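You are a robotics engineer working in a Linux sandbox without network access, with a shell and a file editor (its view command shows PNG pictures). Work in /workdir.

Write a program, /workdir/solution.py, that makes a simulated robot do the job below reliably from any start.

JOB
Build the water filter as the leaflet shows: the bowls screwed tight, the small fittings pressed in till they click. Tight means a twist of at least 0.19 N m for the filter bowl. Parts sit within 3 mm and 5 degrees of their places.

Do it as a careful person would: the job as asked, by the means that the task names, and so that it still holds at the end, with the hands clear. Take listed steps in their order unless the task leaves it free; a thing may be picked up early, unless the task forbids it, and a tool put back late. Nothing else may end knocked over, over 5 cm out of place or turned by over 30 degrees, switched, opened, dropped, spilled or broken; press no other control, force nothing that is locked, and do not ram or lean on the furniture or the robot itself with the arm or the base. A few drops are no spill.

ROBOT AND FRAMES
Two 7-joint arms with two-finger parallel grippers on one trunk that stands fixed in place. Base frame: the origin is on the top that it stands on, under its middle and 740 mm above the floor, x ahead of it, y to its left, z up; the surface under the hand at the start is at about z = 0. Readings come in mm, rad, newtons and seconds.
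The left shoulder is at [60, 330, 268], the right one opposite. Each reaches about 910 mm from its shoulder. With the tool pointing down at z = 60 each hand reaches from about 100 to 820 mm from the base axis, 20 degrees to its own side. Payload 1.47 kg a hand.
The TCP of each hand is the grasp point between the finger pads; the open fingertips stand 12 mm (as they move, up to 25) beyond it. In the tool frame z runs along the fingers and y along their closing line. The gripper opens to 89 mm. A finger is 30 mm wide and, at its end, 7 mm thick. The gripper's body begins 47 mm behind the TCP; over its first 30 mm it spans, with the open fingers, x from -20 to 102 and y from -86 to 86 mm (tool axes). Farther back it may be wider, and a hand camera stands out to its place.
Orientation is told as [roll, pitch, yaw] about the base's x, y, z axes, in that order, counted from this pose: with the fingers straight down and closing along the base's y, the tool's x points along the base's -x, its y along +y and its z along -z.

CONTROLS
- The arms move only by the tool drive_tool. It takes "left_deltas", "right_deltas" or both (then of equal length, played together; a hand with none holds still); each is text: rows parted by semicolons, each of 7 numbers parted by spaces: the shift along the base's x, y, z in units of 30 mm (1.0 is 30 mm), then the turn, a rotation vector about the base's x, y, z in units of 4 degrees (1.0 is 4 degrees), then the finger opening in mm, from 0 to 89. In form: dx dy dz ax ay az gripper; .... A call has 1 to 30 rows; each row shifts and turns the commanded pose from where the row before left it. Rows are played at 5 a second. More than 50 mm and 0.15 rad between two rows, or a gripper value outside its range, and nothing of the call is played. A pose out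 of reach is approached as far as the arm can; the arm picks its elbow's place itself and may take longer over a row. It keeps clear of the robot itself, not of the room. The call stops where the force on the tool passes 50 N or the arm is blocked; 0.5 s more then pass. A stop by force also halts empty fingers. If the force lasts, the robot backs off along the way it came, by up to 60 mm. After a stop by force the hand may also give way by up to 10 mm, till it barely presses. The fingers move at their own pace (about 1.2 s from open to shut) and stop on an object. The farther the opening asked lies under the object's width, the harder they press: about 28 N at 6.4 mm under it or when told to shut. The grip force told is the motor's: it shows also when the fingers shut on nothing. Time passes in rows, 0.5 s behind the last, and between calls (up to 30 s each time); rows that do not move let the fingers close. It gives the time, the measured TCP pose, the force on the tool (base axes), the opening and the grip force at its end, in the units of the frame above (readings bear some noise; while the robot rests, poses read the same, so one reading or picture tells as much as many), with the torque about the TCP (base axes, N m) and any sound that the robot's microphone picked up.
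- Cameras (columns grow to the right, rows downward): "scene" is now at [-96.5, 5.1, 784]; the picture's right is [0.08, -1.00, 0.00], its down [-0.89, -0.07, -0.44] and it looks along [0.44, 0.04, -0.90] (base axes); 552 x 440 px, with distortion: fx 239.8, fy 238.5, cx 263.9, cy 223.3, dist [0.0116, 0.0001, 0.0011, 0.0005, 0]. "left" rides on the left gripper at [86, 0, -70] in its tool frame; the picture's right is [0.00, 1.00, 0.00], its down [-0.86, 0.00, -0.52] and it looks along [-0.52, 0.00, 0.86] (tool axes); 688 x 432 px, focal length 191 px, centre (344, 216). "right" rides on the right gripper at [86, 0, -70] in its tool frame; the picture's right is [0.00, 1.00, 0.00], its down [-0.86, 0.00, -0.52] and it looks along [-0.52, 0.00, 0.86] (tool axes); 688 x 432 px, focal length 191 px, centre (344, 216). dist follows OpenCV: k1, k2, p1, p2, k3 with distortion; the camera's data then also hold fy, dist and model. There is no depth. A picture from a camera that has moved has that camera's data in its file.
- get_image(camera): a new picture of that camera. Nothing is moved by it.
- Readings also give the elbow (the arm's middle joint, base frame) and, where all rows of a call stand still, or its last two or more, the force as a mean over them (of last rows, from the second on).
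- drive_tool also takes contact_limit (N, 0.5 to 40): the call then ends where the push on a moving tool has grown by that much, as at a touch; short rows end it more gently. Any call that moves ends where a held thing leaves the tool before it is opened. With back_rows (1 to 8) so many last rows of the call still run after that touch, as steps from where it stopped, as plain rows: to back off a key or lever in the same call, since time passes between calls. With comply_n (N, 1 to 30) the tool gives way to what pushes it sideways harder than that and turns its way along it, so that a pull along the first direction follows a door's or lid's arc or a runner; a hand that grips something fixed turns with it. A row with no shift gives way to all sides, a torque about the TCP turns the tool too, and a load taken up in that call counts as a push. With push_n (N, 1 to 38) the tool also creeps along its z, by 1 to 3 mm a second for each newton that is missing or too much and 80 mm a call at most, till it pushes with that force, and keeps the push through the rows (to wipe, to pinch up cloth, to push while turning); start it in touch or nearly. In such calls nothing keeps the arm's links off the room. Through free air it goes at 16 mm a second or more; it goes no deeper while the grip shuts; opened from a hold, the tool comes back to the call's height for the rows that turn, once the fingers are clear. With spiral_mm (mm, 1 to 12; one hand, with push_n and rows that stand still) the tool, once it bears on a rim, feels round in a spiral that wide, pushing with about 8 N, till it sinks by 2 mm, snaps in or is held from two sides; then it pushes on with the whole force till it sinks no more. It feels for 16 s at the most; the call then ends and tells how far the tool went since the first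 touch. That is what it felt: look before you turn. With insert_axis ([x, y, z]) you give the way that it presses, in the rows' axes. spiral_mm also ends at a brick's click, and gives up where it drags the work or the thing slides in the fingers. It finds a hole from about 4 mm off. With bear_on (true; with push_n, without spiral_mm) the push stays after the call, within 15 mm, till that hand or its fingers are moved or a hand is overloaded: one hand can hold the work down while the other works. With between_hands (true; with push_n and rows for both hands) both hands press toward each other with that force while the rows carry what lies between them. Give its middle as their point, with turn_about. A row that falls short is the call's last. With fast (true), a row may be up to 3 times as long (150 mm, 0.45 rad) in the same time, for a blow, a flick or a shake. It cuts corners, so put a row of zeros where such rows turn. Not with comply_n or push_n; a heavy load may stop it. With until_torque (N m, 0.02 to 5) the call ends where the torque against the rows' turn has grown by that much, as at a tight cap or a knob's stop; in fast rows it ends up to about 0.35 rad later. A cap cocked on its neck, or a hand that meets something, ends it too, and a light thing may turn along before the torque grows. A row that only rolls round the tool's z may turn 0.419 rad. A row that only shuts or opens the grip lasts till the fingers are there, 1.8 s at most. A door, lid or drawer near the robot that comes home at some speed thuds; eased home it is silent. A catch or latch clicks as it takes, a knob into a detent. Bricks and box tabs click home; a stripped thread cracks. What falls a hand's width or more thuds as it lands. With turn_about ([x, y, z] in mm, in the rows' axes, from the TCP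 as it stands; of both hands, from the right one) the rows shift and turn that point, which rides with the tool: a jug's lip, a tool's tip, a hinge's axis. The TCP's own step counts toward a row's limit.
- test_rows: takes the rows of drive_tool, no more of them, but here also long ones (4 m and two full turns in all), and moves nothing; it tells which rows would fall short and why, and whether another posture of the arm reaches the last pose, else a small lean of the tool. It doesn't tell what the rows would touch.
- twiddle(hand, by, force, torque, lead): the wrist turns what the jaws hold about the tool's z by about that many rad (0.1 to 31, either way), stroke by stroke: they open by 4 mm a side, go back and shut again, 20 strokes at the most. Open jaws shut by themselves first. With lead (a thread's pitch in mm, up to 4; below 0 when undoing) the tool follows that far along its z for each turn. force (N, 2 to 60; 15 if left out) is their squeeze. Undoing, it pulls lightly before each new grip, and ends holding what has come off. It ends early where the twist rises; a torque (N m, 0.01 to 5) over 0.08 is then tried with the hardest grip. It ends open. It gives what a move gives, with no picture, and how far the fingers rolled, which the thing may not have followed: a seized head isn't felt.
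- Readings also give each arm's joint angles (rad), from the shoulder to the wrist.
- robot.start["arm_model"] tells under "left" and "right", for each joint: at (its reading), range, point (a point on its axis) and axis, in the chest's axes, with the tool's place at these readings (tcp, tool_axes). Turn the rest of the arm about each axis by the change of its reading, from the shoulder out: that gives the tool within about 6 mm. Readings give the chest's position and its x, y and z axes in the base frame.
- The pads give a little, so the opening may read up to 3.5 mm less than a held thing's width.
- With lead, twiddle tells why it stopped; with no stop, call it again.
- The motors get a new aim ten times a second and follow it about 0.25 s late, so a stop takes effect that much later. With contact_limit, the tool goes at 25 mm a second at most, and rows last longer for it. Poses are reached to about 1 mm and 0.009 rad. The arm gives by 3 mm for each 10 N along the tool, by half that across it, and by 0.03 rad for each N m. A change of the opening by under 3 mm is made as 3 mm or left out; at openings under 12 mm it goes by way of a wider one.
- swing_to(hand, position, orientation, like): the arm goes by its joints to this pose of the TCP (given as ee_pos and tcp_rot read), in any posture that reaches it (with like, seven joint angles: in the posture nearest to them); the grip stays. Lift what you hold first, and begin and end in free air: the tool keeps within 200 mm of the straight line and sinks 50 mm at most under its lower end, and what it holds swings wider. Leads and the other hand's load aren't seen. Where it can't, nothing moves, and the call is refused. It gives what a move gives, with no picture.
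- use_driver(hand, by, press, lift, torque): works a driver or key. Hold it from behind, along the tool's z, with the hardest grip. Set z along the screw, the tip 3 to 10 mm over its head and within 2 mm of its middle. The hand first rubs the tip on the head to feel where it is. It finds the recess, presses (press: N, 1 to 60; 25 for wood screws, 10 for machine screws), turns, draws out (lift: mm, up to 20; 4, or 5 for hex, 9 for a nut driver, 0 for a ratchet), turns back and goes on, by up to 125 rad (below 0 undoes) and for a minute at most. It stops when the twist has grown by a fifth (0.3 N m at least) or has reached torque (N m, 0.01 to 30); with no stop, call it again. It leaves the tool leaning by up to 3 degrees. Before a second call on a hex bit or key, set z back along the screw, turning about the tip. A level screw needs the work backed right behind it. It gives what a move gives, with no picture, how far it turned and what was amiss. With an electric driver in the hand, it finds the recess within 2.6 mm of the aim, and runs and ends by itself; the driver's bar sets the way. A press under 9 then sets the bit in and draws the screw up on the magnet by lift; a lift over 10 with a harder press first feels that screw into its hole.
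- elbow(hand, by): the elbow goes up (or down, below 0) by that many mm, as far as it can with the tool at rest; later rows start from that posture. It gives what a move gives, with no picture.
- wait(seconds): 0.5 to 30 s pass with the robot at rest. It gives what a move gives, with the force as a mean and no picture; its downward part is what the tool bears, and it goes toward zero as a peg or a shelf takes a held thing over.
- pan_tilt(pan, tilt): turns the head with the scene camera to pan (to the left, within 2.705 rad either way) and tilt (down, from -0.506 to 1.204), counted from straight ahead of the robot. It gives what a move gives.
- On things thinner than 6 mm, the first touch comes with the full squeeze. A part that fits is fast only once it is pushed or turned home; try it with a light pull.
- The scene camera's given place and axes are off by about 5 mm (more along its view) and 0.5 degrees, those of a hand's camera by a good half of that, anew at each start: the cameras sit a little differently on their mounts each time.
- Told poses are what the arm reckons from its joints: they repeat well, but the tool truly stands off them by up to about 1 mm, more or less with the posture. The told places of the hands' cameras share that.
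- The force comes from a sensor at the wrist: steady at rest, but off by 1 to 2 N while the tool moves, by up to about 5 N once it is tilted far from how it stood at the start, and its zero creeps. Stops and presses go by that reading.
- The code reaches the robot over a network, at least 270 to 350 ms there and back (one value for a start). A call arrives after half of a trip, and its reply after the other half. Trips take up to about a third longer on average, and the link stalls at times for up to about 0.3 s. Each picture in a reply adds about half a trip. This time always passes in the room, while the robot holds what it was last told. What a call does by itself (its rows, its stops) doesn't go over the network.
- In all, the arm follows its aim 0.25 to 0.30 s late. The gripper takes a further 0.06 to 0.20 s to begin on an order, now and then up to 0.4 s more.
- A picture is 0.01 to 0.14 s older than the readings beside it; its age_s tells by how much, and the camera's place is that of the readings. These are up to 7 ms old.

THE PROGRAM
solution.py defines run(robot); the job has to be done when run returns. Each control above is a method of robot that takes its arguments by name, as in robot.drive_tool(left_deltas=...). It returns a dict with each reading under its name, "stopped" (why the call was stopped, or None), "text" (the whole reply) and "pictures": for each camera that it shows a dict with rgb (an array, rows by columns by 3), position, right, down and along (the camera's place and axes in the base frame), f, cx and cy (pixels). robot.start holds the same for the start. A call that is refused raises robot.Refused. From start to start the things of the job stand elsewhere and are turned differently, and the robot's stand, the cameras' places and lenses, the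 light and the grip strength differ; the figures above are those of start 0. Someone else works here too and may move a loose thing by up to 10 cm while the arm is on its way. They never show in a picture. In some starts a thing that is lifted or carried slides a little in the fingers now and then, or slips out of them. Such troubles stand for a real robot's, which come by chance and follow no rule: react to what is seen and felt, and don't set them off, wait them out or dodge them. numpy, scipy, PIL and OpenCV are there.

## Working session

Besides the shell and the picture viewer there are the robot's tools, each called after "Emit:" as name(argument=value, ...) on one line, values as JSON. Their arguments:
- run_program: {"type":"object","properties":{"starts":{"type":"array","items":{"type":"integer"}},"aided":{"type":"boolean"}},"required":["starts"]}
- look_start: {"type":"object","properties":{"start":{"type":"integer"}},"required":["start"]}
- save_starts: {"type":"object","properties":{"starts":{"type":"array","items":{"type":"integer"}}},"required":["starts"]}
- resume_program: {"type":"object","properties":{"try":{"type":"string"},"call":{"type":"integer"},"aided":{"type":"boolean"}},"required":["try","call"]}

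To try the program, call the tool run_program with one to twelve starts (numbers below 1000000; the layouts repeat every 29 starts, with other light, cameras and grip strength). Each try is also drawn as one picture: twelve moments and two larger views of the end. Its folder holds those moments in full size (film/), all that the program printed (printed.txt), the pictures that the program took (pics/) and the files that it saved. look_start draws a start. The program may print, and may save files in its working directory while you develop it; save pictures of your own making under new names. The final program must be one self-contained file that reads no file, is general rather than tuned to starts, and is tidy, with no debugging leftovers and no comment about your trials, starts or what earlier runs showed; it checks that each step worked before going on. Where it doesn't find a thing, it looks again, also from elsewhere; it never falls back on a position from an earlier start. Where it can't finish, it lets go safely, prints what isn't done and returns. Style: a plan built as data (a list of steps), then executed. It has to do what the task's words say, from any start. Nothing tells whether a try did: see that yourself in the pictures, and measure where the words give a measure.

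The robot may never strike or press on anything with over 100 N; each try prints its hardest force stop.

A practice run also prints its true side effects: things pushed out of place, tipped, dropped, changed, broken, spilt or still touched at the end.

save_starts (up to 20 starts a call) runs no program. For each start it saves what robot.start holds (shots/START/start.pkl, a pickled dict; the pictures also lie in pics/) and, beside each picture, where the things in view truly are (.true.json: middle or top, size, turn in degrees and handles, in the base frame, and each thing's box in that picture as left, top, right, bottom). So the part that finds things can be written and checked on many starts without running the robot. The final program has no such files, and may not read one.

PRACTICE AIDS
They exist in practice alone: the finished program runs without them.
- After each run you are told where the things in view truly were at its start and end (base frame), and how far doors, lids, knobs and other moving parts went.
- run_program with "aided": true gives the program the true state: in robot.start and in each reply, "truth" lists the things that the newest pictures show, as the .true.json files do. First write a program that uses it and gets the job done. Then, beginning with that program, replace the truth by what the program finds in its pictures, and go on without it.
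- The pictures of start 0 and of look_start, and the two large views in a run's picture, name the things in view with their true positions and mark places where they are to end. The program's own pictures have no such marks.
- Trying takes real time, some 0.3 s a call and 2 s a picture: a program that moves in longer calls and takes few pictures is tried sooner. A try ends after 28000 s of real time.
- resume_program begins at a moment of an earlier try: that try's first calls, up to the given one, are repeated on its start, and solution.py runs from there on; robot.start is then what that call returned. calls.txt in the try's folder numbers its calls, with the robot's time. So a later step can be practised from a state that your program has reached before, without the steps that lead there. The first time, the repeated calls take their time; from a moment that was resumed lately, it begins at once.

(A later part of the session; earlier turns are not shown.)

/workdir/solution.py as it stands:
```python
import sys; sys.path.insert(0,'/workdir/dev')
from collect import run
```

```bash
cd /workdir
cat runs/004_start0/solution.py | head -5; grep -n "until_torque" dev/e*.py | head; cat dev/e2.py | head -80; grep -v "^ *$" runs/005_start0/printed.txt | cut -c1-220 | tail -60
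```

```text
import numpy as np, cv2, time, pickle, os
from scipy.spatial.transform import Rotation as Rot
R0=np.diag([-1.,1.,-1.])
def rpy2R(r): return Rot.from_euler('xyz',r).as_matrix()@R0
def R2rpy(R): return Rot.from_matrix(R@R0).as_euler('xyz')
dev/e6.py:17:            x=turn('turn',-45,9,until_torque=0.1)
def run(robot):
    b=B(robot)
    b.move('right',[380,-250,300])
    def look(h,name,tgt,dist,R):
        al=R@np.array([-0.5186,0,0.855])
        al=R@np.array([-0.25,0,0.968])
        cam=np.array(tgt)-al*dist
        p=cam-R@np.array([86,0,-70])
        q=b.pose(h)[0]
        b.move(h,[q[0],q[1],max(q[2],170)]); b.move(h,[p[0],p[1],max(p[2],170)],R)
        x=b.move(h,p,R); print(name,p.round(),x[h+'_ee_pos'],x['time'])
        b.pic(h,name)
    look('left','baseL',[246,250,50],130,Rd(0,0,0))
    look('left','baseL2',[246,250,50],130,Rd(0,-25,0))
    look('left','baseM',[246,135,50],140,Rd(0,0,0))
    look('left','baseM2',[246,135,50],150,Rd(0,-25,0))
    look('left','el',[269,379,16],110,Rd(0,0,0))
    look('left','el2',[269,379,16],110,Rd(0,0,90))
    look('left','st',[458,449,9],105,Rd(0,0,-60))
    look('left','K',[423,385,60],140,Rd(0,0,0))
    look('left','bowl',[339,279,36],150,Rd(0,0,0))
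    look('left','kn',[359,95,19],120,Rd(0,0,0))
    b.move('left',[320,95,250]);b.move('left',[320,330,250])
    b.move('right',[250,-150,250])
    look('right','baseR',[246,0,50],130,Rd(0,0,0))
    look('right','baseR2',[246,0,50],130,Rd(0,-25,0))
    look('right','sp',[403,23,76],150,Rd(0,-45,0))
    look('right','W',[126,-136,17],130,Rd(0,0,0))
b0 [255. 135. 186.] [256.1, 134.9, 186.0] [0. 0. 0.] [1.639, -0.894, -0.757, 2.691, -0.593, 1.25, -1.82]
b1 [246. 213. 111.] [244.9, 211.7, 111.7] [  0.   0. -90.] [1.911, -2.021, -1.129, 2.887, -1.26, 2.119, -3.065]
b2 [210. 244. 111.] [232.9, 221.4, 231.3] [   0.    0. -116.] [2.538, -2.021, -0.546, 2.595, -0.836, 2.459, -3.065]
b3 [292. 220. 115.] [290.8, 219.1, 145.2] [-35.   0. -90.] [2.166, -2.021, -1.155, 2.271, -0.918, 2.276, -3.065]
b4 [246. 116. 158.] [245.6, 116.0, 158.0] [ -0.   0. -90.] [2.36, -1.698, -1.052, 2.632, -1.162, 1.929, -2.815]
b5 [272.  -5. 130.] [272.0, -4.9, 129.9] [ -0.   0. -30.] [2.644, -1.285, -1.339, 2.344, -1.204, 1.529, -1.792]
b6 [264.  25. 149.] [263.4, 24.5, 147.4] [ 0. -0. 40.] [2.45, -1.037, -1.269, 2.44, -1.004, 1.351, -0.682]
b7 [270. 244. 121.] [269.9, 243.6, 121.5] [ 0.  0. 45.] [1.609, -1.677, -1.101, 2.868, -1.138, 1.799, -0.995]
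b8 [253. 220. 128.] [252.7, 220.2, 128.2] [  0. -20.  -0.] [1.604, -1.77, -0.904, 3.129, -1.265, 1.777, -1.623]
{'stopped': None, 'text': 'right hand would fall short: row 2 (row 2: joint 2, 7 at its end (1 is at the shoulder); short by 1.0 mm and 0.838 rad; another posture of the arm reaches the last pose)', 'right hand would fal
time: 65.1
left_ee_pos: [330.8, 120.2, 278.8]
left_tcp_rot: [-0.002, -0.003, 0.002]
left_ft_force: [-0.3, 0.0, -0.2]
left_moment: [0.0, -0.04, 0.0]
left_finger_gap: 88.9
left_gripper_force: 0.0
left_joint angles: [2.204, -1.204, -0.922, 2.248, -0.869, 1.785, -1.625]
left_elbow: [248.9, 516.1, 403.0]
right_ee_pos: [329.8, -113.0, 314.3]
right_tcp_rot: [0.002, -0.599, 1.564]
right_ft_force: [1.5, -1.0, -0.2]
right_moment: [0.15, 0.18, 0.13]
right_finger_gap: 88.9
right_gripper_force: 0.0
right_joint angles: [2.409, -2.023, -0.625, 2.429, -1.182, 1.915, -3.053]
right_elbow: [290.1, -496.1, 178.1]
right hand out of reach, approached as far as the arm can: row 6 (row 6: joint 2, 7 at its end (1 is at the shoulder); short by 13.0 mm and 0.105 rad)
right joints allow a turn about the tool's z of: [6.283, 0.0]
chest position: [0.1, -0.0, 268.1]
chest axes: [[1.0, 0.0, 0.0], [0.0, 1.0, 0.0], [0.0, 0.0, 1.0]]
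head pan, tilt: [0.08, 1.114]
159.9534251689911
```

```bash
cd /workdir; cat dev/e6.py; ls runs/; grep -l "turn" runs/*/printed.txt; for f in $(grep -l "^turn" runs/*/printed.txt); do cut -c1-200 $f | tail -50; done
```

```text
import sys; sys.path.insert(0,'/workdir/dev')
from e4 import *
def run(robot):
    st=pickle.load(open('/workdir/shots/15/start.pkl','rb'))
    print(robot.start.keys())
    if 'arm_model' not in robot.start: robot.start.update(arm_model=st['arm_model'])
    b=C(robot); h='right'
    print(b.last['right_joint angles'])
    def turn(tag,deg,per,lead=3,**k):
        n=int(np.ceil(abs(deg)/per)); a=deg/n
        return b.call(tag,h,'drive_tool',right_deltas=';'.join(['0 0 %.4f 0 0 %.4f %g'%(a/360*lead/30,a/4,b.g[h])]*n),**k)
    b.mv('centre',h,[246,122.5,143],Rd(0,0,100),g=70)
    for k in range(12):
        b.mv('close',h,g=45)
        done=False
        for j in range(3):
            x=turn('turn',-45,9,until_torque=0.1)
            if x['stopped']: done=True;break
        print(x['right_joint angles']); b.truth('bowl')
        if done: break
        b.mv('open',h,g=68); turn('back',135,23,lead=0)
    for j in range(8):
        x=turn('fine',-4,2)
        if abs(x['right_moment'][2])>0.45: break
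    b.truth('bowl','base')
    b.mv('open',h,g=70); b.mv('up',h,[246,122,230]); b.truth('bowl','base'); b.pic(h,'tight')
    # knob
    b.swing(h,[348,124,200],Rd(0,0,0))
    b.mv('down',h,[348,124,37],g=45); b.mv('close',h,g=15); b.mv('up',h,[348,124,200]); b.pic(h,'held_k')
    b.swing(h,[224,-107,160],Rd(0,0,90)); b.truth('knob'); b.pic(h,'over_k'); print(b.last['right_joint angles'])
    b.mv('down',h,[224,-107,92]); b.truth('knob')
    b.mv('ins',h,[224,-107,60],step=4,contact_limit=4); b.truth('knob')
    b.still('push',h,5,push_n=10); b.truth('knob')
    b.still('push',h,5,push_n=20); b.truth('knob')
    b.still('push',h,5,push_n=30); b.truth('knob','base')
    p=b.pose(h)[0]; b.mv('pull',h,p+[0,0,4],step=1,contact_limit=5); b.truth('knob','base')
    b.mv('open',h,g=45); b.mv('up',h,[224,-107,220]); b.pic(h,'done_k')
003_start0
004_start0
005_start0
006_start15
007_start15
008_start0
009_start1
009_start2
009_start3
009_start4
010_start13
010_start22
010_start27
011_start0
011_start9
012_start0
012_start1
012_start12
012_start13
012_start18
012_start19
012_start21
012_start22
012_start3
012_start4
012_start6
012_start7
runs/003_start0/printed.txt
runs/005_start0/printed.txt
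runs/007_start15/printed.txt
runs/010_start27/printed.txt
turn t 139.1 real 8.4 [246.4, 120.6, 142.3] [ -0.29  -0.8  103.99] F [-5.9, -3.8, 5.1] M [0.02, 0.02, 0.05] gap 56.9 27.7 []
[3.058, -0.693, -1.702, 2.066, -0.787, 1.103, 3.058]
   TRUTH 2.0 [('filter bowl', [392.0, 239.0, 37.0], 144.0, 90), ('filter bowl', [246.0, 122.0, 91.0], 95.0, 0), ('filter bowl', [371.0, -280.0, 36.0], -90.0, 89)]
open t 141.5 real 4.3 [246.2, 120.6, 142.3] [ -0.4   -0.8  103.99] F [0.0, 0.1, 0.2] M [-0.03, 0.01, 0.01] gap 68.0 0.1 []
back t 143.6 real 2.0 [250.2, 120.9, 139.9] [  -0.23   -0.4  -121.41] F [-0.2, -0.4, 0.2] M [0.05, -0.02, 0.0] gap 68.0 0.0 []
close t 145.2 real 3.2 [247.0, 122.5, 141.7] [  -0.57   -0.17 -121.41] F [-4.0, 3.2, 1.4] M [0.1, 0.08, 0.01] gap 56.9 28.0 []
turn t 147.6 real 9.2 [247.5, 122.1, 141.0] [  -0.52   -0.69 -166.5 ] F [-3.4, 1.0, 3.4] M [-0.04, 0.0, 0.04] gap 56.9 27.9 []
turn t 149.4 real 7.5 [247.4, 121.0, 141.0] [ -0.4   -0.92 148.74] F [-4.3, -3.8, 5.0] M [0.22, -0.02, 0.05] gap 56.9 27.9 []
turn t 151.3 real 7.5 [246.5, 120.5, 140.4] [ -0.29  -0.92 103.71] F [-5.6, -0.7, 4.1] M [0.0, -0.01, 0.05] gap 56.9 28.0 []
[3.06, -0.691, -1.709, 2.068, -0.787, 1.094, 3.061]
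   TRUTH 1.8 [('filter bowl', [392.0, 239.0, 37.0], 144.0, 90), ('filter bowl', [246.0, 122.0, 90.0], -40.0, 0), ('filter bowl', [371.0, -280.0, 36.0], -90.0, 89)]
open t 153.8 real 4.7 [246.4, 120.5, 140.3] [ -0.29  -0.92 103.71] F [0.3, -0.2, 0.3] M [0.02, 0.05, 0.01] gap 68.0 0.0 []
back t 155.9 real 2.3 [250.4, 121.0, 138.7] [  -0.29   -0.52 -121.3 ] F [0.0, -0.1, 0.0] M [-0.01, 0.02, 0.0] gap 68.0 0.1 []
close t 157.7 real 3.5 [247.1, 122.8, 140.4] [  -0.57   -0.29 -121.3 ] F [-4.9, 3.9, 1.3] M [0.06, 0.1, -0.01] gap 56.9 27.8 []
turn t 159.6 real 7.8 [247.4, 122.4, 140.2] [  -0.57   -0.69 -149.03] F [-0.1, -0.1, 0.3] M [0.03, 0.11, -0.12] gap 56.9 28.1 ['stopped in row 4 (right hand): the torque grew by the amount asked; the 
[3.06, -0.901, -1.616, 2.023, -0.949, 1.257, 1.281]
   TRUTH 2.1 [('filter bowl', [392.0, 239.0, 37.0], 144.0, 90), ('filter bowl', [246.0, 122.0, 89.0], -67.0, 0), ('filter bowl', [371.0, -280.0, 36.0], -90.0, 89)]
fine t 161.4 real 5.5 [247.5, 122.4, 140.2] [  -0.63   -0.69 -152.58] F [0.3, -0.1, 0.0] M [0.02, 0.04, 0.16] gap 56.9 27.5 []
fine t 162.6 real 4.4 [247.5, 122.3, 140.1] [  -0.57   -0.69 -156.42] F [0.6, -0.1, 0.5] M [0.07, 0.02, 0.24] gap 56.9 27.5 []
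fine t 164.0 real 4.6 [247.5, 122.2, 140.1] [  -0.63   -0.69 -160.43] F [0.7, -0.7, 0.4] M [0.02, 0.04, 0.28] gap 56.9 27.8 []
fine t 165.2 real 4.8 [247.5, 122.1, 140.1] [  -0.57   -0.63 -164.38] F [0.5, -0.5, 0.1] M [0.08, 0.02, 0.31] gap 56.9 27.8 []
fine t 166.5 real 5.2 [247.5, 122.1, 140.1] [  -0.63   -0.57 -168.51] F [0.7, -0.3, 0.1] M [0.03, 0.05, 0.33] gap 56.9 27.9 []
fine t 167.8 real 4.5 [247.5, 122.0, 140.0] [  -0.63   -0.63 -171.89] F [0.9, -0.8, 0.4] M [0.05, 0.0, 0.64] gap 56.9 27.9 []
   TRUTH 2.2 [('filter bowl', [392.0, 239.0, 37.0], 143.0, 90), ('filter bowl', [246.0, 122.0, 89.0], -90.0, 0), ('filter bowl', [371.0, -280.0, 36.0], -90.0, 89), ('filter base', [246.0, 34.0, 39.0],
open t 169.8 real 4.0 [247.5, 122.0, 140.0] [  -0.57   -0.57 -172.92] F [0.0, -0.2, 0.0] M [0.02, 0.0, 0.01] gap 69.8 0.1 []
up t 171.3 real 1.7 [246.0, 122.1, 230.2] [  -0.69   -0.57 -172.92] F [-0.3, -0.5, -0.2] M [0.05, -0.03, -0.01] gap 69.8 0.1 []
   TRUTH 1.3 [('filter bowl', [392.0, 239.0, 37.0], 143.0, 90), ('filter bowl', [246.0, 122.0, 89.0], -90.0, 0), ('filter bowl', [371.0, -280.0, 36.0], -90.0, 89), ('filter base', [246.0, 34.0, 39.0],
swing dq 3.15 dt 5.9 err 0.00 t 177.2 real 6.0 [348.2, 124.3, 199.8] [0.29 0.17 0.11] F [-0.2, -0.2, 0.1] M [0.01, -0.03, 0.01] gap 69.8 0.1 []
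down t 179.1 real 3.7 [341.6, 128.6, 63.7] [2.01 5.39 1.83] F [-8.9, -9.6, 44.7] M [-0.06, 3.3, 0.56] gap 45.4 0.1 []
close t 180.8 real 5.3 [341.2, 128.7, 63.2] [2.01 5.79 1.89] F [-8.4, -10.3, 43.0] M [0.04, 3.17, 0.74] gap 15.1 0.1 []
up t 182.5 real 4.1 [354.4, 118.3, 173.4] [ 0.06  0.17 -0.17] F [0.1, -0.3, 0.0] M [0.02, 0.02, 0.0] gap 15.1 0.1 []
swing dq 3.99 dt 6.3 err 0.01 t 188.8 real 6.3 [224.0, -106.8, 160.1] [ 0.   -0.11 89.9 ] F [0.2, -0.1, -0.1] M [0.02, 0.01, 0.02] gap 15.1 0.1 []
   TRUTH 1.4 [('flow knob', [353.0, 39.0, 19.0], -33.0, 0)]
[1.04, -0.614, -0.103, 2.787, -0.072, 0.965, 2.569]
down t 191.3 real 1.8 [223.5, -107.1, 91.8] [ 0.11  0.11 89.9 ] F [0.1, 0.2, 0.1] M [-0.05, 0.02, 0.01] gap 15.1 0.1 []
   TRUTH 1.4 [('flow knob', [353.0, 39.0, 19.0], -33.0, 0)]
STOP stopped in row 7 (right hand): the force on the tool changed by as much as was asked; the commanded pose now lies on the row's line, as far along as the tool got
ins t 194.2 real 4.7 [224.6, -107.4, 71.1] [ 0.   0.  89.9] F [-0.4, -0.4, 0.9] M [0.01, 0.02, 0.01] gap 15.1 0.1 ["stopped in row 7 (right hand): the force on the tool changed by as much as was asked
   TRUTH 2.8 [('flow knob', [353.0, 39.0, 19.0], -33.0, 0)]
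push t 196.6 real 7.3 [225.0, -107.2, 71.1] [ 0.17  0.   90.01] F [-2.2, -3.6, 9.1] M [-0.07, 0.14, 0.04] gap 15.1 1.2 []
   TRUTH 2.5 [('flow knob', [353.0, 39.0, 19.0], -33.0, 0)]
push t 199.1 real 7.1 [224.7, -107.1, 70.8] [ 0.4  -0.06 90.01] F [-3.3, -8.3, 20.1] M [-0.17, 0.32, 0.08] gap 15.5 1.4 []
   TRUTH 2.4 [('flow knob', [353.0, 39.0, 19.0], -33.0, 0)]
push t 201.5 real 6.9 [225.4, -107.0, 70.8] [ 0.63  0.11 90.13] F [-5.1, -11.9, 29.1] M [-0.26, 0.45, 0.13] gap 15.8 2.5 []
   TRUTH 2.4 [('flow knob', [353.0, 39.0, 19.0], -33.0, 0), ('filter base', [247.0, 34.0, 39.0], -90.0, 0)]
STOP stopped in row 2 (right hand): the force on the tool changed by as much as was asked; the commanded pose now lies on the row's line, as far along as the tool got
pull t 203.4 real 4.4 [225.0, -106.7, 71.0] [ 0.52  0.17 90.24] F [0.0, -1.6, 3.0] M [-0.01, 0.0, 0.02] gap 14.8 0.1 ["stopped in row 2 (right hand): the force on the tool changed by as much as was as
   TRUTH 2.0 [('flow knob', [353.0, 39.0, 19.0], -33.0, 0), ('filter base', [247.0, 34.0, 39.0], -90.0, 0)]
open t 205.6 real 5.4 [223.5, -107.3, 70.4] [ 0.    0.17 90.3 ] F [-2.2, 0.8, -0.7] M [0.02, 0.08, 0.06] gap 44.6 0.1 []
up t 207.5 real 3.4 [224.5, -107.4, 220.7] [-0.23  0.   90.13] F [0.2, 0.0, 0.0] M [-0.01, 0.03, 0.01] gap 44.6 0.0 []
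```

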